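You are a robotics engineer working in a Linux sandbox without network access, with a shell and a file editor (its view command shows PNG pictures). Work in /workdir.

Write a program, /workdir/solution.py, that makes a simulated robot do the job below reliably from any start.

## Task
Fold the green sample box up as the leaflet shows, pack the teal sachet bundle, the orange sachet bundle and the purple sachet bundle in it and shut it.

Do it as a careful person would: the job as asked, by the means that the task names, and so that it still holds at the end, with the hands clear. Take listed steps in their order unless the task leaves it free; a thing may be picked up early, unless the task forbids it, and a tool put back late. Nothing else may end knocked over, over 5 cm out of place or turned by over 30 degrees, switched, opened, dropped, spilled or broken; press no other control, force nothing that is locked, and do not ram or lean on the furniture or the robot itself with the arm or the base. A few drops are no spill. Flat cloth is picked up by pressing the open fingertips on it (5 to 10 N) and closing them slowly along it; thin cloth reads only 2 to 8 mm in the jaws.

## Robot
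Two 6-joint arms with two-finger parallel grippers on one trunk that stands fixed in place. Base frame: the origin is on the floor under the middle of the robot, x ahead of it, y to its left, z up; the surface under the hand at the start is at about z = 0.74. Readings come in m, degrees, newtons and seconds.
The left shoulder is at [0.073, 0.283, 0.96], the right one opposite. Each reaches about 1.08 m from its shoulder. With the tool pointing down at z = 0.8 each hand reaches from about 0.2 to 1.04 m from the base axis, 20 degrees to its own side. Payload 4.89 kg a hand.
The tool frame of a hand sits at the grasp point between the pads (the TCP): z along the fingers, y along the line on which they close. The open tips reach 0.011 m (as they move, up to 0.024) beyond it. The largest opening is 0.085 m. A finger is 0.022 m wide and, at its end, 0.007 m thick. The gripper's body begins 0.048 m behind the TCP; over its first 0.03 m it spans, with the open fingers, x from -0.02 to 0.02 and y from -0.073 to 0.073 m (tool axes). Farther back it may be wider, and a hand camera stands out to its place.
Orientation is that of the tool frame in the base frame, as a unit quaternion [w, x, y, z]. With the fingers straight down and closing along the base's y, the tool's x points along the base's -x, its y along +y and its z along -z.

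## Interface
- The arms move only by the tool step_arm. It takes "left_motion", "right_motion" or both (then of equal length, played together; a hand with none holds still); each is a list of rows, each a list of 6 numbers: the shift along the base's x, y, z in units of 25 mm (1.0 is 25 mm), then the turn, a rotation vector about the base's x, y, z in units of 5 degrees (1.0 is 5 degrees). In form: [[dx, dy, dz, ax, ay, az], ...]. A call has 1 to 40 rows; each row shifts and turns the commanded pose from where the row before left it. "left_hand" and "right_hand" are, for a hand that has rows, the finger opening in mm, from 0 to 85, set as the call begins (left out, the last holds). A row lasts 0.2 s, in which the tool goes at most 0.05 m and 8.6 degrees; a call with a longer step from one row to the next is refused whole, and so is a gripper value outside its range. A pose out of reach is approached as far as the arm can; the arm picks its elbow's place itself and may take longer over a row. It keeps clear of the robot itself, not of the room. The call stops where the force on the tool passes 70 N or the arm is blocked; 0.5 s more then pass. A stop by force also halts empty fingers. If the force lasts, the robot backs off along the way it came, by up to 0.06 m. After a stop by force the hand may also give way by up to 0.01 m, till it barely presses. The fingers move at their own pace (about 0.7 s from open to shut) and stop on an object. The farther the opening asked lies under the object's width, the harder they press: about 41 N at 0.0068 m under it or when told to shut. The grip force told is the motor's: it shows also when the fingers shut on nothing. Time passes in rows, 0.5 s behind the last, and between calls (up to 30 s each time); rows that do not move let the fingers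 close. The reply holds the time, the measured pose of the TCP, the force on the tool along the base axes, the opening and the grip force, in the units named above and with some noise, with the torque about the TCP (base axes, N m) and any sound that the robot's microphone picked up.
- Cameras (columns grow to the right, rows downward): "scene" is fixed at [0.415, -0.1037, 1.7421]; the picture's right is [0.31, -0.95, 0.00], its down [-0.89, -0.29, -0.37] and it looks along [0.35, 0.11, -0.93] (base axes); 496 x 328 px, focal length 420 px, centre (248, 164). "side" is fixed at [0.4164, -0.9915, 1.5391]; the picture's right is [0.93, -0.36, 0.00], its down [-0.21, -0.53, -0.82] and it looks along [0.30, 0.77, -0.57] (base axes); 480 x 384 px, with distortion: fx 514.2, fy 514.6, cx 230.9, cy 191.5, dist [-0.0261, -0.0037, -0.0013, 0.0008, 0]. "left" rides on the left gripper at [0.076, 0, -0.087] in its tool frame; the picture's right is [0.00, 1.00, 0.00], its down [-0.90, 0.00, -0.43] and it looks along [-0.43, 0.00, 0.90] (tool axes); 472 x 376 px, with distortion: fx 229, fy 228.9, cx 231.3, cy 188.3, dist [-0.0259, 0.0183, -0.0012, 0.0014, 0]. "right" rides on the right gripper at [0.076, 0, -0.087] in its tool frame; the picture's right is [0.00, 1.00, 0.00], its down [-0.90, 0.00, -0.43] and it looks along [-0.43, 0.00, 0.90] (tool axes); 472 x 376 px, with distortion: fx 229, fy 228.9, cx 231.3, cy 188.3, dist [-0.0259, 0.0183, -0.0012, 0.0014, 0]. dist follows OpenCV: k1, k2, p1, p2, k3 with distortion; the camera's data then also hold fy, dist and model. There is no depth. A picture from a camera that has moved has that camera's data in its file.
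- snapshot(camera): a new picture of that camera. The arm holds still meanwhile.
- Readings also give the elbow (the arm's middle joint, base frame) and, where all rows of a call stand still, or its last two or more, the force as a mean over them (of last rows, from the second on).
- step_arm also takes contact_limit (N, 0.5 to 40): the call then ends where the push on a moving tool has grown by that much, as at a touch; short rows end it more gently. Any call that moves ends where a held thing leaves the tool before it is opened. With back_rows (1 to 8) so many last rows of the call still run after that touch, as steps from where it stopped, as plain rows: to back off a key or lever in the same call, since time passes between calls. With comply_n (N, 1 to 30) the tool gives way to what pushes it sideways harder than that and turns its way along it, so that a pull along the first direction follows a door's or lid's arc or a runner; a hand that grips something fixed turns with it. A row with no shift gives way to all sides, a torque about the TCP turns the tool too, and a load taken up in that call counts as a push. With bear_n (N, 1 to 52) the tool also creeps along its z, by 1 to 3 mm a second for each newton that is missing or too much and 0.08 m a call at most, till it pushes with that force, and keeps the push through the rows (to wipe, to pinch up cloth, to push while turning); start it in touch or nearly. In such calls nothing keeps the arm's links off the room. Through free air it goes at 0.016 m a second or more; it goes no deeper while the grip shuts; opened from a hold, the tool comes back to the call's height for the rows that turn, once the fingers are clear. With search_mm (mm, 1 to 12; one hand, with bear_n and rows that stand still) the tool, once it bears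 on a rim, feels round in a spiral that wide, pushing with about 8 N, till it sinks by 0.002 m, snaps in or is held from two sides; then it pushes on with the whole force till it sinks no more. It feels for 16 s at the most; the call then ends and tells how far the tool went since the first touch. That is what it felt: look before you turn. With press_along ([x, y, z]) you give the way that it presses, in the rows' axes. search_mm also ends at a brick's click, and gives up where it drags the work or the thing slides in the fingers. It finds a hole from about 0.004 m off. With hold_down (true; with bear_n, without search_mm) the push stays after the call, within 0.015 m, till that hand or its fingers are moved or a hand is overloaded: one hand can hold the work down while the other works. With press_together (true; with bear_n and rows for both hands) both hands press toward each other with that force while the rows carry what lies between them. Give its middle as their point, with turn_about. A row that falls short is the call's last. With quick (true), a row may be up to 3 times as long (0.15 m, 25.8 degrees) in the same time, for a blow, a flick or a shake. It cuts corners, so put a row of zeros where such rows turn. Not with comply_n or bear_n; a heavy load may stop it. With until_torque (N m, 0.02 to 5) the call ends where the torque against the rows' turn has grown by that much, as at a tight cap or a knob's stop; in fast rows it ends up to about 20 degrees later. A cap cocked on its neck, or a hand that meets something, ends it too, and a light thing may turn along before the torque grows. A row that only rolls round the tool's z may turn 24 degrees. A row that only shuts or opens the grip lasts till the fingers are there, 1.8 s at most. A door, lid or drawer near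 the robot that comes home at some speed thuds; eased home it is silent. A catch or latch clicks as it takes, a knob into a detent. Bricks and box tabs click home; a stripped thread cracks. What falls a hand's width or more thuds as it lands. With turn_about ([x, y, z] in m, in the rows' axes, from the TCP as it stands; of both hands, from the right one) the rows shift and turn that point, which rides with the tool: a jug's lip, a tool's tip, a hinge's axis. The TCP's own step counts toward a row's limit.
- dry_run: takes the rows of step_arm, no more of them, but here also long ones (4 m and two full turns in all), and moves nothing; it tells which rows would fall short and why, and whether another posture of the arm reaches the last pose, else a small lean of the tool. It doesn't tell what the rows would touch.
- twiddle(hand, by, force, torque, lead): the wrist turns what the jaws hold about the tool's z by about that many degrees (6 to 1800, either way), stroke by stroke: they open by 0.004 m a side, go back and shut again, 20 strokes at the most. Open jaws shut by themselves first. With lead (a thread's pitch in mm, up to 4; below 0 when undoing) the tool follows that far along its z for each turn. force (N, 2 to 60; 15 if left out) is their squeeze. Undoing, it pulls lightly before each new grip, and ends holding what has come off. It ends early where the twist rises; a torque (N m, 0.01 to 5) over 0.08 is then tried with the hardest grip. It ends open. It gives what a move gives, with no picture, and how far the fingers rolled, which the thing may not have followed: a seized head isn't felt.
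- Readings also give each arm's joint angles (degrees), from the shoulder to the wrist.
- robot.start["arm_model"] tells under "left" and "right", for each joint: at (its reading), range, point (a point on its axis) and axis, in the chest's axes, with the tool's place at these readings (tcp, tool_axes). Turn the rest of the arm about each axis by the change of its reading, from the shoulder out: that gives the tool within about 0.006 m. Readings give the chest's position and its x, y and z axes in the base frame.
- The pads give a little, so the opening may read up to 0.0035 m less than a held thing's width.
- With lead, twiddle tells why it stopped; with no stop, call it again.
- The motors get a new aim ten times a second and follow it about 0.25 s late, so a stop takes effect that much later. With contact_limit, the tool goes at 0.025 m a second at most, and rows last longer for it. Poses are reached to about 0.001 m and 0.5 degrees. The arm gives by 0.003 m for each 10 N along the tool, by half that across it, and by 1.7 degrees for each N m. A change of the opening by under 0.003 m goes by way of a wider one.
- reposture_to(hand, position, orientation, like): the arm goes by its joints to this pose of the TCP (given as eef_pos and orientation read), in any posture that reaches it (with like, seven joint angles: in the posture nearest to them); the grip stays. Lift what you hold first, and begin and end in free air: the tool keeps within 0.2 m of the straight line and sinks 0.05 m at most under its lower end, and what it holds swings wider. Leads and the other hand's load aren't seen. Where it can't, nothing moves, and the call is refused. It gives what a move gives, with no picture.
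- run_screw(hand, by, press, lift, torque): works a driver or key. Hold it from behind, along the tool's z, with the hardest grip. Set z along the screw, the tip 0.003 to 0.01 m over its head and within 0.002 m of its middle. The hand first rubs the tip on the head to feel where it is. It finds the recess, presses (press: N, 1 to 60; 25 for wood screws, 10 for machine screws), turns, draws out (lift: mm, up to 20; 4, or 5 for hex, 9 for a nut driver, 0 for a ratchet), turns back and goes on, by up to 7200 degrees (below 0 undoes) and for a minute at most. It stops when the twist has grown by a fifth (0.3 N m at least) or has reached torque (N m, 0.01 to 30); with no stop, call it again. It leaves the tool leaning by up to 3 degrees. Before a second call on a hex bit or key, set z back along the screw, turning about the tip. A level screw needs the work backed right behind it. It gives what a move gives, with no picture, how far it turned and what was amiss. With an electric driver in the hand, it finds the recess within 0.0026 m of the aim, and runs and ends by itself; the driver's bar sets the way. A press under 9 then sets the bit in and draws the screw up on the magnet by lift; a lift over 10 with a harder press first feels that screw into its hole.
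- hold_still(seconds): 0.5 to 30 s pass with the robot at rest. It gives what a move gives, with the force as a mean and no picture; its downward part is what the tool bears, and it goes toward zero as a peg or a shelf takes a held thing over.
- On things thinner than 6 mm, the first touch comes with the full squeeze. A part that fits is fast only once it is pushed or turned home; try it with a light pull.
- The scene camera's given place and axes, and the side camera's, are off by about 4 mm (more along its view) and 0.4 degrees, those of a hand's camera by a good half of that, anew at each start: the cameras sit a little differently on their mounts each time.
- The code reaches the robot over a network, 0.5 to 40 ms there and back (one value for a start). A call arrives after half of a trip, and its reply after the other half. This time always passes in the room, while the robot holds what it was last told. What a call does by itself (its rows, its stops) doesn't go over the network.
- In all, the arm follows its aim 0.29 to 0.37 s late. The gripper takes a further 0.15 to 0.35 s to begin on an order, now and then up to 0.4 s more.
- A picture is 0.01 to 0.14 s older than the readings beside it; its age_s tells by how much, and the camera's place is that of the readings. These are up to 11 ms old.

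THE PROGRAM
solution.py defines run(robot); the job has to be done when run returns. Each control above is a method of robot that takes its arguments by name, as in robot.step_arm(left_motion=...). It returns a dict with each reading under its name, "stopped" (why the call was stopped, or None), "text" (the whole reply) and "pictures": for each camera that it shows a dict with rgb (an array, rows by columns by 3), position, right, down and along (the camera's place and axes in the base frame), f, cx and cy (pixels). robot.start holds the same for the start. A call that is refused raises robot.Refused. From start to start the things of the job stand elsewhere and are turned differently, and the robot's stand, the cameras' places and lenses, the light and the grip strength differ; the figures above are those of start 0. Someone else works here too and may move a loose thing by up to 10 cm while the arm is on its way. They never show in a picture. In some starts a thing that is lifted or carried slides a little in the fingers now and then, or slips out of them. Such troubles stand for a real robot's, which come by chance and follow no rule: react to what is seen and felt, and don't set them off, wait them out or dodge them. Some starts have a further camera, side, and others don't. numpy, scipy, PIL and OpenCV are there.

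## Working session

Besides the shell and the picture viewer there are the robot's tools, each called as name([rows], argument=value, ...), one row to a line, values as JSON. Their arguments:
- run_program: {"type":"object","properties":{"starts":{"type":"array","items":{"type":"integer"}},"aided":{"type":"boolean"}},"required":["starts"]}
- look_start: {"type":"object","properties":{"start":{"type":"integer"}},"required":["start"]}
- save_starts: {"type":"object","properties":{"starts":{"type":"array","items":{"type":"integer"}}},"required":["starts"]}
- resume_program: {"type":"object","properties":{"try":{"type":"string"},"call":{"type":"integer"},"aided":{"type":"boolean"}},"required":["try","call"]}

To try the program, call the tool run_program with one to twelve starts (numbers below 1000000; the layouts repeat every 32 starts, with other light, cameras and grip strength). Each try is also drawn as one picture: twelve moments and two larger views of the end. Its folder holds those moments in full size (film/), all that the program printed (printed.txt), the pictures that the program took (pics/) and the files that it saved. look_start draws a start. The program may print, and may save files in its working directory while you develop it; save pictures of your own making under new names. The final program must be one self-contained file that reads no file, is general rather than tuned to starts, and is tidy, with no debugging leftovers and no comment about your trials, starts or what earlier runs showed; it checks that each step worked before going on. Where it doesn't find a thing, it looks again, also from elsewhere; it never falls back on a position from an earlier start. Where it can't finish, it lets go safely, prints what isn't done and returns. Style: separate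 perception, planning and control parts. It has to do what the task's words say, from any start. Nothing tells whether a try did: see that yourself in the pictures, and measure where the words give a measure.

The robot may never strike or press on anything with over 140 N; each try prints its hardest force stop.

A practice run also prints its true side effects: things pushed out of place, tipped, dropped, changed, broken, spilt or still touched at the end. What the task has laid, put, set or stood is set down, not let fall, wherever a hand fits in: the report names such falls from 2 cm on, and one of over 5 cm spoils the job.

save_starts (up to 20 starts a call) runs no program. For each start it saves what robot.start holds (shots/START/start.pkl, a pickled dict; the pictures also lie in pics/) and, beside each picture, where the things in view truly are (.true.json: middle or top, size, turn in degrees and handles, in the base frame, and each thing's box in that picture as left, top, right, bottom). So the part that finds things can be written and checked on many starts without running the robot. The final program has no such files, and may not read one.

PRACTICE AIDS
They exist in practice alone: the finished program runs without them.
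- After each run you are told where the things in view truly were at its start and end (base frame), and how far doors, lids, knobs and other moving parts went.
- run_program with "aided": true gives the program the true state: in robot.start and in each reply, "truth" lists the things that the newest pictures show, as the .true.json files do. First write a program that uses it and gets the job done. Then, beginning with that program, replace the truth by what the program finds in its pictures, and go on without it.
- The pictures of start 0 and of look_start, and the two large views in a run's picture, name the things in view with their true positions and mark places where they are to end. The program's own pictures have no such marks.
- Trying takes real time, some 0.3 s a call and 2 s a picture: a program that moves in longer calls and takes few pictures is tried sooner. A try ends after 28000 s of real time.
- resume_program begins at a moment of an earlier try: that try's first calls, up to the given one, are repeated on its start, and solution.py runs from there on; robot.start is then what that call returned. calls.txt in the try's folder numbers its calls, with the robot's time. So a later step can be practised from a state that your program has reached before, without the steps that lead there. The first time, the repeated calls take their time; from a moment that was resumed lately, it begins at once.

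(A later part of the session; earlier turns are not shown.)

```bash
cd /workdir && ls && ls src dev && wc -l src/* && cat src/a_geometry.py src/d_planning.py
```

```text
__pycache__
dev
exp.py
lib0.py
log.txt
pics
runs
shots
solution.py
src
start0
dev:
__pycache__
a.png
b.png
build.py
clear.py
crop.py
dummy.py
ed.py
last.sh
log.txt
mock.py
pt.py
s0_left.png
s0_right.png
s0_scene.png
s0_side.png
sheet.py
src_old
st_S1.pkl
st_S2.pkl
st_S3.pkl
st_S4.pkl
t1.py
t10.py
t2.py
t3.py
t4.py
t5.py
t6.py
t7.py
t8.py
t9.out
t9.py
tail.py
vis.py

src:
a_geometry.py
b_perception.py
c_control.py
d_planning.py
e_bench.py
f_folding.py
g_packing.py
h_job.py
  180 src/a_geometry.py
  305 src/b_perception.py
  125 src/c_control.py
  324 src/d_planning.py
  118 src/e_bench.py
  288 src/f_folding.py
  137 src/g_packing.py
  143 src/h_job.py
 1620 total
"""Fold the green sample box, pack the three sachet bundles in it and shut it.

Lengths are in millimetres and angles in degrees; only Hands and Picture see the robot's own units.
The box frame has its origin on the table under the middle of the box's floor, X along the long
side, Y toward the lid and Z up.
"""
import re
from contextlib import suppress
from dataclasses import dataclass, field
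from itertools import product

import cv2
import numpy as np
from scipy.optimize import least_squares
from scipy.spatial import cKDTree
from scipy.spatial.transform import Rotation

# ======================================================================================
# Geometry
# ======================================================================================

X_AXIS, Y_AXIS, Z_AXIS = np.eye(3)
SIDE = {"left": -1, "right": 1}          # sign of X on that side of the box
OTHER = {"left": "right", "right": "left"}


def turn(axis, degrees):
    return cv2.Rodrigues(np.asarray(axis, float) * np.radians(degrees))[0]


def sin(degrees):
    return np.sin(np.radians(degrees))


def cos(degrees):
    return np.cos(np.radians(degrees))


def wrap(degrees, period=360.0):
    return (degrees + period / 2) % period - period / 2


def steps(first, last, size):
    """Evenly spaced values from first to last, at most size apart."""
    return np.linspace(first, last, int(np.ceil(abs(last - first) / size)) + 1)


class Pose:
    """A rigid placement: position p and rotation matrix R."""

    def __init__(self, p=(0, 0, 0), R=np.eye(3)):
        self.p, self.R = np.array(p, float), np.array(R, float)

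    def __matmul__(self, other):
        return Pose(self.p + self.R @ other.p, self.R @ other.R)

    def __call__(self, points):
        return np.asarray(points, float) @ self.R.T + self.p

    def inverse(self):
        return Pose(-self.R.T @ self.p, self.R.T)

    def shifted(self, x=0.0, y=0.0, z=0.0):
        return Pose(self.p + (x, y, z), self.R)

    def along(self, distance):
        """Moved along its own z: for a tool, the way that the fingers point."""
        return Pose(self.p + self.R[:, 2] * distance, self.R)

    @property
    def yaw(self):
        return np.degrees(np.arctan2(self.R[1, 0], self.R[0, 0]))


def lying(x, y, z, yaw):
    return Pose((x, y, z), turn(Z_AXIS, yaw))


def raised(points, z):
    return np.c_[points, np.full(len(points), z)]


def about(point, axis, degrees):
    """The motion that turns things about a line."""
    R = turn(axis, degrees)
    return Pose(np.asarray(point, float) - R @ point, R)


# ======================================================================================
# The things of the job
# ======================================================================================

TABLE_Z = 740.0
CARD = 3.0                                # thickness; the creases lie at half of it
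HALF_WIDTH, HALF_DEPTH, WALL = 108.3, 51.5, 55.0
EAR_X, WING_X, LID_LENGTH = 105.0, 97.0, 99.6
COLOURS = ("teal", "orange", "purple")
BUNDLE = np.array([69.0, 52.0, 22.0])
CAMERA_PLACE = np.array([76.0, 0.0, -87.0])   # of a hand camera, in the tool frame


@dataclass
class Panel:
    parent: str
    pivot: tuple                          # a point of its crease on the flat blank
    axis: tuple                           # folding up is positive about it
    outline: list                         # convex

    def rim(self, spacing):
        """Points along the outline on the flat blank, and the outward direction at each."""
        corners, points, outward = np.array(self.outline, float), [], []
        for first, last in zip(corners, np.roll(corners, -1, axis=0)):
            length = np.linalg.norm(last - first)
            count = max(1, round(length / spacing))
            normal = (last - first)[::-1] * (1, -1) / length
            points += [first + (last - first) * (k + 0.5) / count for k in range(count)]
            outward += [normal * np.sign(normal @ (first - corners.mean(axis=0)))] * count
        return np.array(points), np.array(outward)


def rectangle(x0, x1, y0, y1):
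    return [(x0, y0), (x1, y0), (x1, y1), (x0, y1)]


def blank_panels():
    """The panels of the blank, each after its parent."""
    top = HALF_DEPTH + WALL
    panels = {
        "floor": Panel("", (0, 0), (1, 0), rectangle(-HALF_WIDTH, HALF_WIDTH, -HALF_DEPTH, HALF_DEPTH)),
        "front": Panel("floor", (0, -HALF_DEPTH), (-1, 0), rectangle(-EAR_X, EAR_X, -top, -HALF_DEPTH)),
        "back": Panel("floor", (0, HALF_DEPTH), (1, 0), rectangle(-EAR_X, EAR_X, HALF_DEPTH, top)),
        "lid": Panel("back", (0, top), (1, 0), rectangle(-WING_X, WING_X, top, top + LID_LENGTH)),
        "flap": Panel("lid", (0, top + LID_LENGTH), (1, 0),
                      [(-93, 206.1), (93, 206.1), (93, 236), (87, 250), (73, 256), (-73, 256), (-87, 250), (-93, 236)]),
    }
    for side, s in SIDE.items():
        def add(name, parent, x, outline):
            panels[f"{side} {name}"] = Panel(parent, (s * x, 0), (0, -s), [(s * u, v) for u, v in outline])

        for wall, t in (("front", -1), ("back", 1)):
            add(f"{wall} ear", wall, EAR_X, [(105, t * 55), (152.5, t * 55), (152.5, t * 89.3), (127, t * 104), (105, t * 104)])
        add("outer", "floor", HALF_WIDTH, rectangle(HALF_WIDTH, 163.4, -52.5, 52.5))
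        add("top", f"{side} outer", 163.4, rectangle(163.4, 170, -48.5, 48.5))
        add("inner", f"{side} top", 170, [(170, -48.5), (224, -46), (224, 46), (170, 48.5)])
        add("wing", "lid", WING_X, [(97, 109), (112, 114), (125, 126), (135, 139), (144, 152), (144, 185), (97, 200)])
    return panels


PANELS = blank_panels()
CREASES = [name for name in PANELS if name != "floor"]


def side_creases(side):
    return [f"{side} {part}" for part in ("outer", "top", "inner")]


@dataclass
class Box:
    """Where the box is and how far each crease is folded."""
    pose: Pose
    angles: dict = field(default_factory=lambda: dict.fromkeys(CREASES, 0.0))

    def placements(self):
        """For each panel, the motion from its place on the flat blank to where it is now."""
        placed = {"floor": self.pose}
        for name in CREASES:
            panel = PANELS[name]
            placed[name] = placed[panel.parent] @ about((*panel.pivot, CARD / 2), (*panel.axis, 0), self.angles[name])
        return placed

    def with_angles(self, angles):
        return Box(self.pose, {**self.angles, **angles})


class Unfinished(Exception):
    """The job cannot be carried on; the text tells why."""


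class Mishap(Exception):
    """A step went otherwise than planned and has to be looked at."""
# ======================================================================================
# Planning: tool poses in the box frame
# ======================================================================================

RIDGE = PANELS["flap"].pivot[1]           # Y of the flap's crease on the flat blank
RIDGE_GRIP = 31.0                         # the opening that bends the flap enough to pass behind the front wall


def arm_plane(hand, pose):
    """From the shoulder to the wrist, and the heading of the arm, when its tool has this pose in the base frame."""
    s = SIDE[hand]
    wrist = pose.p - 242 * pose.R[:, 2] - (60, -420 * s, 960)
    return wrist, np.degrees(np.arctan2(wrist[1], wrist[0]) - s * np.arcsin(134 / np.hypot(*wrist[:2])))


def spare_reach(hand, pose):
    """How much further the arm could stretch."""
    wrist, heading = arm_plane(hand, pose)
    across = np.array([-sin(heading), cos(heading), 0])
    offset = np.cross(pose.R[:, 2], across)
    return 815 - np.linalg.norm(wrist - 134 * SIDE[hand] * across - 100 * offset / np.linalg.norm(offset))


def wrist_roll(hand, pose):
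    """About the angle of the arm's last joint, for a tool that points down."""
    return wrap(arm_plane(hand, pose)[1] - pose.yaw + 180)


def tip_length(opening):
    """How far the fingertips reach beyond the TCP."""
    return np.interp(opening, [0, 20, 40, 60, 85], [24, 24, 22.4, 19, 10.9])


def facing(spin=0.0, lean_x=0.0, lean_y=0.0):
    """A tool that points down and leans toward X and Y. Unspun, it closes along X with its camera toward -Y."""
    up = np.array([np.tan(np.radians(lean_x)), np.tan(np.radians(lean_y)), 1.0])
    lean = Rotation.align_vectors([up], [Z_AXIS])[0].as_matrix()
    return lean @ turn(Z_AXIS, spin) @ np.array([[0, -1, 0], [-1, 0, 0], [0, 0, -1]])


def tips(x, y, z, R, opening=0.0):
    """The tool pose that has the middle between the fingertips at a point."""
    return Pose((x, y, z), R).along(-tip_length(opening))


def pushing(point, normal, R, opening=0.0):
    """The tool pose at which a fingertip touches a surface at a point; normal looks at the finger."""
    toward = -R.T @ normal
    corner = np.array([11 * np.tanh(4 * toward[0]), (opening / 2 + 5) * np.tanh(8 * toward[1]), tip_length(opening) - 4])
    return Pose(np.asarray(point) - R @ corner + 4 * np.linalg.norm(toward[1:]) * np.asarray(normal), R)


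def panel_push(name, point, angles, R, opening=0.0):
    """The tool pose that pushes on the outside of a panel, at a point of the flat blank, with creases at these angles."""
    box = Box(Pose())
    box.angles.update(angles)
    placed = box.placements()[name]
    return pushing(placed((*point, 0)), -placed.R[:, 2], R, opening)


def behind_lid(hand, first, last):
    """Tool poses with which a finger behind the lid turns it and the back wall from one angle to another."""
    s = SIDE[hand]
    return [tips(*about((0, HALF_DEPTH, CARD / 2), X_AXIS, angle)((64 * s, 224, -27)), facing(0, 59 * s)) for angle in steps(first, last, 5)]


def on_back(angle, reach):
    """The tool pose that bears on the overturned back wall or lid, at a distance from the wall's crease."""
    return panel_push("back", (20, HALF_DEPTH + reach), {"back": angle}, facing(0, np.interp(reach, [55, 175], [8, 45]), 8))


def flap_pinch(hand, back, lid, flap):
    """The tool pose that has the tuck flap between its pads, coming from beyond its corner."""
    s = SIDE[hand]
    box = Box(Pose())
    box.angles.update(back=back, lid=lid, flap=flap)
    ahead, across = np.array([-s * sin(30), -cos(30), 0]), np.array([s * cos(30), -sin(30), 0])
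    return box.placements()["flap"] @ tips(48 * s, 226, CARD / 2, np.c_[across, np.cross(ahead, across), ahead])


def lid_frame(tilt):
    """The placement of the lid when it leans forward from the upright by tilt."""
    return Box(Pose()).with_angles({"back": 90, "lid": tilt}).placements()["lid"]


def over_ridge(tilt, depth):
    """The tool that has the crease between lid and flap so deep between its fingers."""
    lean = np.interp(tilt, [-12, 29, 66], [-8, 0, -37])
    return tips(*lid_frame(tilt)((10, RIDGE, CARD / 2)), facing(90, 0, lean), RIDGE_GRIP).along(depth)


def astride_ridge(tilt, lean):
    """The tool with its rear fingertip on the lid. The more it leans forward, the farther the other one bends the flap."""
    R = facing(90, 0, lean)
    return tips(*(lid_frame(tilt)((10, RIDGE - 32, 0)) + RIDGE_GRIP / 2 * R[:, 1]), R, RIDGE_GRIP)


def front_pinch(hand, angle, x, height=24.0, lean=0.0):
    """The tool pose that has the front wall between its pads."""
    upright = tips(x, -HALF_DEPTH, height, facing(90 * SIDE[hand], lean * SIDE[hand]))
    return about((0, -HALF_DEPTH, CARD / 2), X_AXIS, 90 - angle) @ upright


def side_push(hand, reach, outer, top=0.0):
    """The tool pose that pushes on a side wall, at a distance from the middle of the flat blank."""
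    s, creases = SIDE[hand], side_creases(hand)
    R = facing(-90 * s, s * np.interp(top, [30, 90], [50, 35]), -8)
    return panel_push(creases[2], (reach * s, -5), dict(zip(creases, (outer, top, top / 5))), R)


def straddle(s, x, z, lean, opening):
    """The open tool over a side wall, with the inner edge of its outer fingertip at (x, z)."""
    return tips(s * (x - opening / 2 * cos(lean)), 0, z + opening / 2 * sin(lean), facing(0, s * lean), opening)


VIEWS = {                                 # the right camera's place, and its tool's spin and leans
    "overview": ((170, -260, 340), (0, 22, -28)),
    "oblique": ((250, -160, 340), (50, 24, -14)),
    "lookout": ((235, -35, 340), (90, 14, 0)),
    "wide": ((400, -230, 380), (-15, 0, -22)),
}


def viewpoint(hand, view):
    """The tool pose for one of the views; those of the left hand are mirror images."""
    s = SIDE[hand]
    (x, y, z), (spin, lean_x, lean_y) = VIEWS[view]
    R = facing(s * spin, s * lean_x, lean_y)
    return Pose((s * x, y, z) - R @ CAMERA_PLACE, R)


# ======================================================================================
# Planning: sliding the blank and moving the bundles, in the base frame
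# ======================================================================================

BUNDLE_ROOM = 60.0                        # from a bundle's middle to whatever moves past it
HOVER = 70.0                              # of a hand over its grasp, when it looks


def folding_edge(table):
    """The place of the blank at which its front wall juts out over the table's edge."""
    return lying(table.edge + 67, -35, TABLE_Z, -90)


def work_place(table):
    """The place of the box at which both hands reach all round it."""
    return lying(min(table.edge + 78, 738), -35, TABLE_Z, -90)


def is_near(pose, goal, x, y, yaw):
    return bool(np.all(np.abs(leg(pose, goal)[[0, 1, 5]]) < (x, y, yaw)))


@dataclass
class Pocket:
    """An inner corner of the blank's outline into which the shut fingers fit."""
    point: tuple
    outward: tuple
    spin: float

    def tool(self, gap=0.0, z=0.0):
        return tips(*(np.array(self.point) + gap * np.array(self.outward)), z, facing(self.spin))


def cages(sense):
    """Pairs of pockets in which two fingers have the blank caught and can turn it this way (+1 or -1)."""
    def by_ear(s, t):
        return Pocket((159.5 * s, 63.5 * t), (s, t), 0)

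    def by_wing(s):
        return Pocket((127.5 * s, 111), (1.3 * s, 0.45), 90)

    s = -sense
    return [(by_ear(s, 1), by_ear(-s, -1)), (by_wing(s), by_ear(-s, -1)), (by_wing(s), by_wing(-s)),
            (Pocket((-104.5 * s, 211), (-s, 1), 0), by_ear(s, -1))]


BLANK_MIDDLE = np.array([0.0, 45.0, 0.0])
BLANK_RIM = raised(np.vstack([panel.rim(12.0)[0] for panel in PANELS.values()]), 0)
HAND_ROOM = raised([(s * x, y) for s in (-1, 1) for x, y in ((285, -10), (285, 45), (230, 70), (170, 90))]
                   + [(x, 224) for x in (150, 200, 250)], 0)


def blank_route(start, goal, turning_point, swing):
    """Places of the blank: to a turning point, round by swing and on to the goal; straight if there is no such point."""
    first, last = np.r_[start(BLANK_MIDDLE)[:2], start.yaw], np.r_[goal(BLANK_MIDDLE)[:2], start.yaw + swing]
    corners = [first, last] if turning_point is None else [first, np.r_[turning_point, first[2]], np.r_[turning_point, last[2]], last]
    route = [start]
    for a, b in pairwise(corners):
        for part in steps(0, 1, 12 / max(np.linalg.norm((b - a) * (1, 1, 4)), 1))[1:]:
            x, y, yaw = a + part * (b - a)
            route.append(lying(x, y, TABLE_Z, yaw) @ Pose(-BLANK_MIDDLE))
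    return route


@dataclass
class Stroke:
    """A part of a route through which the blank is led with the fingers in one pair of pockets."""
    places: list
    pockets: dict                         # by hand
    overhang: float                       # how far a finger gets beyond the table's edge


def longest_stroke(route, table, margin):
    """The stroke that gets farthest along a route, with some margin of reach."""
    strokes, ahead = [], route[min(len(route) - 1, 12)]
    turned = np.cumsum([0] + [wrap(b.yaw - a.yaw) for a, b in pairwise(route)])
    for sense, cage in [(sense, cage) for sense in (1, -1) for cage in cages(sense)]:
        pockets = dict(zip(SIDE, sorted(cage, key=lambda pocket: -route[0]((*pocket.point, 0))[1])))
        for hand, pocket in pockets.items():
            pocket.spin = min(pocket.spin, pocket.spin - 180, key=lambda spin: abs(wrist_roll(hand, ahead @ Pose(R=facing(spin)))))
        stroke, fingers = Stroke([], pockets, 0.0), {hand: pocket.tool() for hand, pocket in pockets.items()}
        for place in route[:np.sum(sense * turned > -0.5)]:
            tools = {hand: place @ finger for hand, finger in fingers.items()}
            overhang = table.edge - min(tool.p[0] for tool in tools.values())
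            if overhang > 115 - margin or tools["left"].p[1] - tools["right"].p[1] < 160 + 2 * margin or any(
                    spare_reach(hand, tool.shifted(z=40)) < 10 + margin or abs(wrist_roll(hand, tool)) > 163 - margin / 2
                    for hand, tool in tools.items()):
                break
            stroke.places.append(place)
            stroke.overhang = max(stroke.overhang, overhang)
        strokes.append(stroke)
    return max(strokes, key=lambda stroke: len(stroke.places) - stroke.overhang / 30)


def swept(route):
    """A tree of the points that the blank passes on a route and that the hands need at its end."""
    return cKDTree(np.vstack([place(BLANK_RIM) for place in route] + [route[-1](HAND_ROOM)]))


def in_the_way(bundles, points):
    return [colour for colour, pose in bundles.items() if points.query(pose.p)[0] < BUNDLE_ROOM]


def plan_slide(start, table, bundles):
    """The best route of the blank to the table's edge, and its first stroke."""
    goal = folding_edge(table)
    swing = wrap(goal.yaw - start.yaw)
    swings = [swing, swing - 360 * np.sign(swing)] if abs(swing) > 130 else [swing]
    points = [None, start(BLANK_MIDDLE)[:2]] + list(product(table.edge + np.arange(70, 171, 25), (-130, -60, 0, 60, 130)))
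    room = min(14, table.clearance(start(BLANK_RIM)).min() - 1)
    support = min(table.edge + 60, start(BLANK_MIDDLE)[0] - 1)
    options = []
    for swing, point in product(swings, points):
        route = blank_route(start, goal, point, swing)
        if all(table.clearance(place(BLANK_RIM)).min() >= room and place(BLANK_MIDDLE)[0] >= support for place in route):
            options.append((len(route) + 30 * len(in_the_way(bundles, swept(route))), route))
    best = np.inf, None, None
    for cost, route in sorted(options, key=lambda option: option[0]):
        strokes, rest = [], route
        while len(rest) > 1 and len(strokes) < 4 and cost < best[0]:
            strokes.append(longest_stroke(rest, table, margin=12 if strokes else 0))
            cost += 30 + strokes[-1].overhang / 2
            rest = rest[max(len(strokes[-1].places) - 1, 0):]
        if len(rest) == 1 and cost < best[0]:
            best = cost, route, strokes[0]
    if best[1] is None:
        raise Unfinished("the blank cannot be slid to the table's edge")
    return best[1:]


@dataclass
class Grasp:
    hand: str
    seat: Pose                            # under the bundle's middle, turned so that the jaws close along its X
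    tool: Pose                            # in the frame of the seat
    width: float
    opening: float


def hand_balls(opening):
    """Rows of middle and radius of balls that cover a hand, in its tool frame."""
    jaws = [(0, s * y, z, r) for s in (-1, 1) for y, z, r in ((opening / 2 + 3, 10, 7), (opening / 2 + 9, -20, 10), (50, -62, 22))]
    return np.array(jaws + [(0, 0, -90, 45), (0, 0, -160, 50), (84, 0, -87, 24), (-38, 0, -110, 18)])


def standing_card(box):
    """A tree of points on those parts of the box that stand up from the table."""
    points = []
    for name, placed in box.placements().items():
        rim = raised(PANELS[name].rim(8.0)[0], CARD / 2)
        points += [placed(rim + part * (rim.mean(axis=0) - rim)) for part in (0, 0.25, 0.5, 0.75)]
    points = np.vstack(points)
    return cKDTree(points[points[:, 2] > TABLE_Z + 10])


def plan_grasp(bundle, others, box, for_packing):
    """The best way to take a bundle with the fingertips at half its height, or None."""
    card, grasps = standing_card(box), []
    spins, leans = ((90, 270), (14, 24)) if for_packing else ((0, 90, 180, 270), (8, 20, 32, 42, 45))
    for hand, spin, lean, play in product(SIDE, spins, leans, (20, 10)):
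        width, short = BUNDLE[1 if spin % 180 else 0], 12 * (lean > 42)
        grasp = Grasp(hand, bundle @ lying(0, 0, 0, spin), tips(0, -short, 9 + 11 * sin(lean), facing(0, 0, -lean), width),
                      width, min(width + play, 85))
        tool, balls = grasp.seat @ grasp.tool, hand_balls(grasp.opening)
        fingers = tool([(x, s * (grasp.opening / 2 + thick), 20) for x in (-11, 0, 11) for s in (-1, 1) for thick in (0, 9)])
        gaps = [np.max(np.abs(other.inverse()(fingers)[:, :2]) - BUNDLE[:2] / 2, axis=1).min() for other in others]
        gap = min(*gaps, *(card.query(tool(balls[:, :3]))[0] - balls[:, 3]), 8)
        spare, roll = spare_reach(hand, tool.shifted(z=HOVER)), abs(wrist_roll(hand, tool))
        if gap > 0 and spare > 12 and roll < 150:
            grasps.append((3 * gap + 0.4 * min(spare, 50) + play - lean / 2 - roll / 8 - 3 * width - SIDE[hand] * bundle.p[1] / 20, grasp))
    return max(grasps, key=lambda grasp: grasp[0])[1] if grasps else None


def plan_parking(grasp, others, box, table, keep_off):
    """The nearest seat, clear of a tree of points, from which a bundle can later be taken for packing."""
    spots = MAP_POINTS[::5, ::5].reshape(-1, 3)
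    spots = spots[(spots[:, 0] > table.edge + 60) & (table.clearance(spots) > 60) & (keep_off.query(spots)[0] > BUNDLE_ROOM + 16)]
    lengthwise = lying(0, 0, 0, 90 * (grasp.width == BUNDLE[1]))
    for spot in sorted(spots, key=lambda spot: np.linalg.norm(spot - grasp.seat.p)):
        seat = Pose(spot, grasp.seat.R)
        if (all(np.linalg.norm(spot - other.p) > 115 for other in others)
                and spare_reach(grasp.hand, (seat @ grasp.tool).shifted(z=HOVER)) > 20
                and abs(wrist_roll(grasp.hand, seat @ grasp.tool)) < 160
                and plan_grasp(seat.shifted(x=20) @ lengthwise, others, box, for_packing=True)):
            return seat
    raise Unfinished("there is no free place for a bundle")


def way_round(stand, point, z):
    """Places by which a bundle or a hand gets from beside the box to a point without meeting the lid."""
    x, y, _ = stand.inverse()(point)
    beside = np.sign(x) * np.clip(abs(x), 200 if y < 0 else 270, 270)
    return [stand((beside, -15, z))] + ([stand((beside, y, z))] if y > 20 and abs(x) < 270 else [])
```

```bash
cd /workdir && cat src/f_folding.py
```

```text
# ======================================================================================
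# Skills: the box
# ======================================================================================

CREASING = 4.0                            # seconds for which a crease is kept bent, so that it takes a set


def slide(bench, stroke):
    """Leads the flat blank through a stroke, caught between the shut fingers of both hands."""
    hands, first, last = bench.hands, stroke.places[:1], stroke.places[-1:]

    def caged(places, gap, z):
        """A finger keeps clear of the table's edge; well beyond it, where the card may sag, it goes lower."""
        paths = {hand: [place @ pocket.tool(gap, z) for place in places] for hand, pocket in stroke.pockets.items()}
        return {hand: [tool.shifted(z=np.interp(tool.p[0] - bench.table.edge, [-64, -28, 20, 32], [-6, 1.5, 1.5, 0])) for tool in path]
                for hand, path in paths.items()}

    hands.travel(caged(first, 8, 50), grips=dict.fromkeys(SIDE, 0))
    hands.follow(caged(first, 8, 7), speed=20)
    bench.confirm()
    for hand in SIDE:
        if hands.touch_down(hand, caged(first, 8, 0)[hand][0], beyond=3, limit=2) > CARD / 2:
            raise Mishap("a finger came down on the card")
    hands.follow(caged(first, 1, -0.6), speed=4)
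    bench.mark("caged")
    if hands.follow(caged(stroke.places, 1, -0.6), speed=5, contact_limit=25):
        raise Mishap("the blank does not slide freely")
    bench.update(Box(last[0], bench.box.angles))
    bench.mark("slid")
    hands.follow(caged(last, 7, 1), speed=8)
    hands.follow(caged(last, 7, 50))


def hold(bench, hand, point, R, opening=85, over=100, force=35):
    """Pins the box to the table with the fingertips."""
    pose = tips(*point, R, opening)
    bench.go(hand, pose.shifted(z=over), grip=opening)
    bench.confirm()
    bench.go(hand, pose.shifted(z=12), speed=20)
    if bench.hands.touch_down(hand, bench.box.pose @ pose) > 9:
        raise Mishap("the fingers did not get down on the card")
    bench.hands.hold_down(hand, force)


def lift_off(bench, hand):
    bench.go(hand, bench.here(hand).shifted(z=90))


def pinch_front(bench, hand, x, **how):
    pose = front_pinch(hand, bench.box.angles["front"], x, **how)
    bench.go(hand, pose.along(-65), grip=35)
    bench.confirm()
    bench.go(hand, pose, speed=20)
    bench.hands.grip(hand, 0)
    bench.mark(f"pinched {bench.hands.opening(hand):.1f}")
    if not bench.hands.holds(hand):
        raise Mishap("the front wall is not between the fingers")


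def let_go(bench, hand):
    bench.hands.grip(hand, 30, 2)
    bench.go(hand, bench.here(hand).along(-70))


def shift_box(bench, goal):
    """Draws the box to a place by its front wall."""
    hand = "left" if bench.box.pose.p[1] > 0 else "right"
    pinch_front(bench, hand, 0, height=32)
    bench.hands.move(hand, goal @ bench.here(hand), speed=10, swing=4)
    bench.update(Box(goal, bench.box.angles))
    let_go(bench, hand)


def fold_front(bench):
    """Pushes the front wall up from beneath, where it juts out over the table's edge."""
    arc = [panel_push("front", (50, -97), {"front": angle}, facing(0, 8, np.interp(angle, [20, 100], [-48, -28])))
           for angle in steps(-15, 142, 5)]
    bench.go("right", arc[0].shifted(y=-35, z=80), grip=0)
    hold(bench, "left", (-35, 8, CARD), facing(), over=80)
    bench.go("right", arc[0].shifted(y=-35), arc[0], speed=15)
    bench.go("right", *arc)
    bench.hands.wait(CREASING)
    bench.mark("front bent")
    bench.go("right", *arc[:15:-1], arc[16].shifted(y=-25, z=70))
    lift_off(bench, "left")


def lift_back(bench):
    """Lifts the blank by its front wall to get a finger under the lid, which then raises lid and back wall."""
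    R = facing(0, 59)
    bench.go("right", tips(150, 224, 120, R), grip=0)
    pinch_front(bench, "left", -20)
    bench.go("left", front_pinch("left", 70, -20).shifted(z=25), front_pinch("left", 50, -20).shifted(z=80), speed=10, swing=4)
    bench.mark("lifted")
    bench.go("right", tips(150, 224, 25, R), tips(64, 224, 25, R), speed=20)
    bench.go("left", front_pinch("left", 62, -20).shifted(z=1), speed=10, swing=4)
    bench.mark("set down")
    let_go(bench, "left")
    hold(bench, "left", (-20, -10, CARD), facing(0, 0, -18))
    bench.mark("held")
    bench.go("right", *behind_lid("right", 17, 108))
    bench.hands.wait(CREASING)
    bench.mark("back up")
    bench.go("right", *behind_lid("right", 108, 40))
    bench.go("right", bench.here("right").shifted(x=150))
    lift_off(bench, "left")


def fold_back(bench):
    """Bends the back wall so far over that it stays upright, with the holding hand out of the lid's way on the side wall."""
    arc = behind_lid("right", min(bench.box.angles["back"], 80) - 10, 135)
    inward = [on_back(137, reach) for reach in (170, 110, 50)]
    down = [on_back(angle, 50) for angle in steps(140, 160, 4)]
    bench.go("right", arc[0].shifted(x=150, z=40), grip=0)
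    hold(bench, "left", (-185, 0, CARD), facing(-90, -20), opening=60)
    bench.go("right", arc[0].shifted(x=150), *arc, *inward, speed=25)
    bench.go("right", *down)
    bench.mark("b inward")
    bench.hands.press_to("right", bench.box.pose @ down[-1])
    bench.hands.wait(CREASING)
    bench.mark(f"b bent {(bench.box.pose.inverse() @ bench.hands.pose('right')).p - down[-1].p}")
    bench.go("right", *down[::-2], *inward[::-1], *behind_lid("right", 135, 82), speed=25)
    bench.go("right", bench.here("right").shifted(x=130), bench.here("right").shifted(x=150, y=-80, z=60))
    lift_off(bench, "left")


def fold_ears(bench, hand):
    s = SIDE[hand]
    R = facing(0, 52 * s, -12)
    bench.go(hand, tips(230 * s, -40, 140, R), grip=0)
    hold(bench, OTHER[hand], (-18 * s, -5, CARD), facing(0, 0, -20))
    for wall, t in (("front", -1), ("back", 1)):
        ear, leaning = f"{hand} {wall} ear", bench.box.angles[wall]
        arc = [panel_push(ear, (143 * s, 70 * t), {wall: np.interp(angle, [0, 60, 135], [leaning, 89, min(leaning, 91) - 4]), ear: angle}, R)
               for angle in steps(min(bench.box.angles[ear], 0) - 20, 146, 8)]
        bench.go(hand, arc[0].shifted(x=55 * s, z=50), arc[0].shifted(x=40 * s), arc[0], speed=25)
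        bench.go(hand, *arc)
        bench.hands.wait(CREASING)
        bench.mark(ear)
        bench.go(hand, *arc[:-12:-1], arc[-12].shifted(x=50 * s, z=40))
    nudge = behind_lid(hand, 78, 106)
    beside = nudge[0].shifted(x=140 * s)
    bench.go(hand, tips(230 * s, -20, 140, R), beside, *nudge, speed=30)
    bench.mark("nudged")
    bench.go(hand, *nudge[::-1], beside, beside.shifted(y=-80, z=30), speed=30)
    lift_off(bench, OTHER[hand])


def raise_side(bench, hand):
    """Stands a side wall up, lifting the box to get a finger under it if need be. The front wall stays held upright."""
    s, holder, outer = SIDE[hand], OTHER[hand], bench.box.angles[f"{hand} outer"]
    R, x = facing(-90 * s, 50 * s), -35 * s
    bench.hands.travel({hand: [bench.box.pose @ tips(262 * s, -10, 60, R)]}, grips={hand: 0})
    pinch_front(bench, holder, x)
    bench.go(hand, tips(262 * s, -10, 12, R), speed=20)
    if outer < 25:
        bench.go(holder, front_pinch(holder, min(bench.box.angles["front"], 86) - 10, x).shifted(z=64), speed=10, swing=4)
        bench.go(hand, tips(205 * s, -10, 12, R), speed=20)
        bench.mark("under")
    bench.go(holder, front_pinch(holder, 89, x).shifted(z=-2), speed=10, swing=4)
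    bench.go(hand, *[side_push(hand, 202 if outer < 25 else 155, angle) for angle in steps(14, 80, 6)], speed=20)
    bench.mark("raised")


def roll_side(bench, hand):
    """Bends the top of a raised side wall over the ears and leads its end down inside, between the open fingers."""
    s = SIDE[hand]
    over = [side_push(hand, 178, 91, angle) for angle in steps(0, 96, 8)]
    bench.go(hand, *over, speed=6)
    bench.hands.wait(CREASING - 1)
    bench.mark("top bent")
    bench.go(hand, *over[::-2], tips(155 * s, -10, 55, over[0].R), tips(205 * s, -10, 70, over[0].R), speed=15)
    bench.go(hand, straddle(s, 190, 45, 48, 46), grip=46)
    bench.go(hand, straddle(s, 147, 54, 48, 46), straddle(s, 128, 53, 48, 46), straddle(s, 110, 45, 48, 46), speed=7)
    bench.go(hand, *[straddle(s, 110, np.interp(lean, [14, 48], [36, 45]), lean, 46) for lean in steps(48, 14, 4)])
    bench.mark("straddle")
    bench.go(hand, straddle(s, 110, 30, 7, 35), grip=35)


def lock_side(bench, hand):
    """Squeezes a double wall together, rocking it so that its tab rides over the floor, and presses it down till that clicks in."""
    s, clicks = SIDE[hand], bench.hands.clicks
    bench.go(hand, straddle(s, 110.5, 25, 0, 26), straddle(s, 110.5, 9, 0, 26), grip=26, speed=6)
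    bench.go(hand, straddle(s, 110, 9, 0, 17), grip=0, speed=1.5)
    for _ in range(2 * TRIES):
        width = bench.hands.opening(hand)
        bench.mark(f"squeezed {width:.1f}")
        if width < 11.5:
            break
        bench.go(hand, straddle(s, 110, 9, 5, width - 2), straddle(s, 110, 9, 0, max(width - 8, 9.6)), speed=2.5, swing=2)
    else:
        raise Mishap("the double wall does not close")
    bench.go(hand, straddle(s, 110, 9, 0, 9.6), speed=2.5)
    bench.hands.grip(hand, 26, 2)
    bench.go(hand, tips(105 * s, 0, 75, facing(), 26))
    bench.mark("opened")
    bench.go(hand, tips(104 * s, 0, 68, facing()), grip=0)
    if bench.hands.touch_down(hand, bench.box.pose @ tips(104 * s, 0, 60, facing())) > -6:
        bench.hands.hold_down(hand, 14)
        if bench.hands.clicks == clicks:
            bench.hands.hold_down(hand, 30)
    bench.mark("seated")
    bench.go(hand, tips(104 * s, 0, 110, facing()))


def fold_side(bench, hand):
    raise_side(bench, hand)
    roll_side(bench, hand)
    lock_side(bench, hand)
    let_go(bench, OTHER[hand])


def fold_wing(bench, hand):
    s, holder, wing = SIDE[hand], OTHER[hand], f"{hand} wing"
    R = facing(90 * s, 35 * s, -8)
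    arc = [panel_push(wing, (136 * s, 164), {"back": np.interp(angle, [0, 60, 135], [88, 88, 83]),
                                             "lid": np.interp(angle, [0, 30, 90, 135], [0, 7, 0, -6]), wing: angle}, R)
           for angle in steps(-25, 145, 8)]
    bench.go(hand, arc[0].shifted(x=70 * s, y=-40, z=60), grip=0)
    pinch_front(bench, holder, -45 * s, height=34, lean=20)
    bench.go(hand, arc[0].shifted(x=50 * s), arc[0], speed=25)
    bench.go(hand, *arc)
    bench.hands.wait(CREASING)
    bench.mark(wing)
    bench.go(hand, *arc[:10:-1], arc[10].shifted(x=45 * s, z=30), arc[10].shifted(x=60 * s, y=-50, z=110))
    let_go(bench, holder)


def fold_flap(bench):
    """Bends the tuck flap only so far that it keeps the spring with which it will hold the lid shut."""
    start = flap_pinch("right", *(bench.box.angles[name] for name in ("back", "lid", "flap")))
    bench.go("right", start.along(-70).shifted(z=50), grip=45)
    pinch_front(bench, "left", -45, height=34, lean=20)
    bench.go("right", start.along(-60), start, speed=15)
    bench.hands.grip("right", 0)
    bench.mark(f"flap pinched {bench.hands.opening('right'):.1f}")
    if not bench.hands.holds("right"):
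        raise Mishap("the flap is not between the fingers")
    arc = [flap_pinch("right", np.interp(angle, [60, 108], [84, 78]), np.interp(angle, [0, 108], [0, -14]), angle)
           for angle in steps(0, 108, 6)]
    bench.go("right", *arc)
    bench.hands.wait(CREASING - 1)
    bench.mark("flap bent")
    bench.go("right", *arc[:9:-1])
    bench.hands.grip("right", 20, 2)
    bench.go("right", bench.here("right").along(-70))
    let_go(bench, "left")


def shut_lid(bench):
    """Folds lid and flap to a wedge between the fingers, leads the flap in behind the front wall and presses the lid home.

    Till the lid leans far enough to be pressed from above, the other hand keeps the box from sliding off the table.
    """
    hands, angles = bench.hands, bench.box.angles
    first = angles["lid"] + 1.55 * (angles["back"] - 90)
    stop = panel_push("front", (10, -HALF_DEPTH - 38), angles, facing(0, 0, -62), 85)
    tipping = [over_ridge(max(tilt, first), depth) for tilt, depth in ((first, -55), (first, -20), (12, -10), (29, 2))]
    wedged = [astride_ridge(tilt, 29 - tilt) for tilt in steps(np.clip(first, 34, 66), 68, 2)]
    if first < 30:
        hands.travel({"left": [bench.box.pose @ stop.shifted(y=-45, z=70)]}, grips={"left": 85})
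    hands.travel({"right": [bench.box.pose @ tipping[0]]}, grips={"right": RIDGE_GRIP})
    bench.confirm()
    if first < 30:
        bench.go("left", stop.shifted(y=-20), stop, speed=12)
    bench.go("right", *tipping, *wedged[:5], speed=6)
    bench.mark("wedged")
    if first < 30:
        bench.go("left", stop.shifted(y=-50), stop.shifted(x=-230, y=-90, z=40))
    bench.go("right", *wedged[4:])
    bench.mark("flap in")
    freed = [astride_ridge(68 + 9 * part, -39 + 45 * part) for part in steps(0, 1, 0.12)]
    bench.go("right", *freed)
    bench.mark("released")
    press_lid(bench)


def press_lid(bench):
    """Presses the lid, whose flap is already behind the front wall, down the last of its way."""
    arc = [astride_ridge(tilt, 6) for tilt in steps(77, 89, 2)]
    bench.go("right", arc[0], grip=RIDGE_GRIP, speed=12)
    bench.go("right", *arc, contact_limit=12)
    bench.hands.hold_down("right", 10, rows=15)
    short = bench.here("right").p[2] - astride_ridge(92, 6).p[2]
    bench.mark(f"down {short:.1f}")
    bench.go("right", bench.here("right").shifted(z=45), speed=8)
    if short > 4:
        raise Mishap("the lid does not go down")
```

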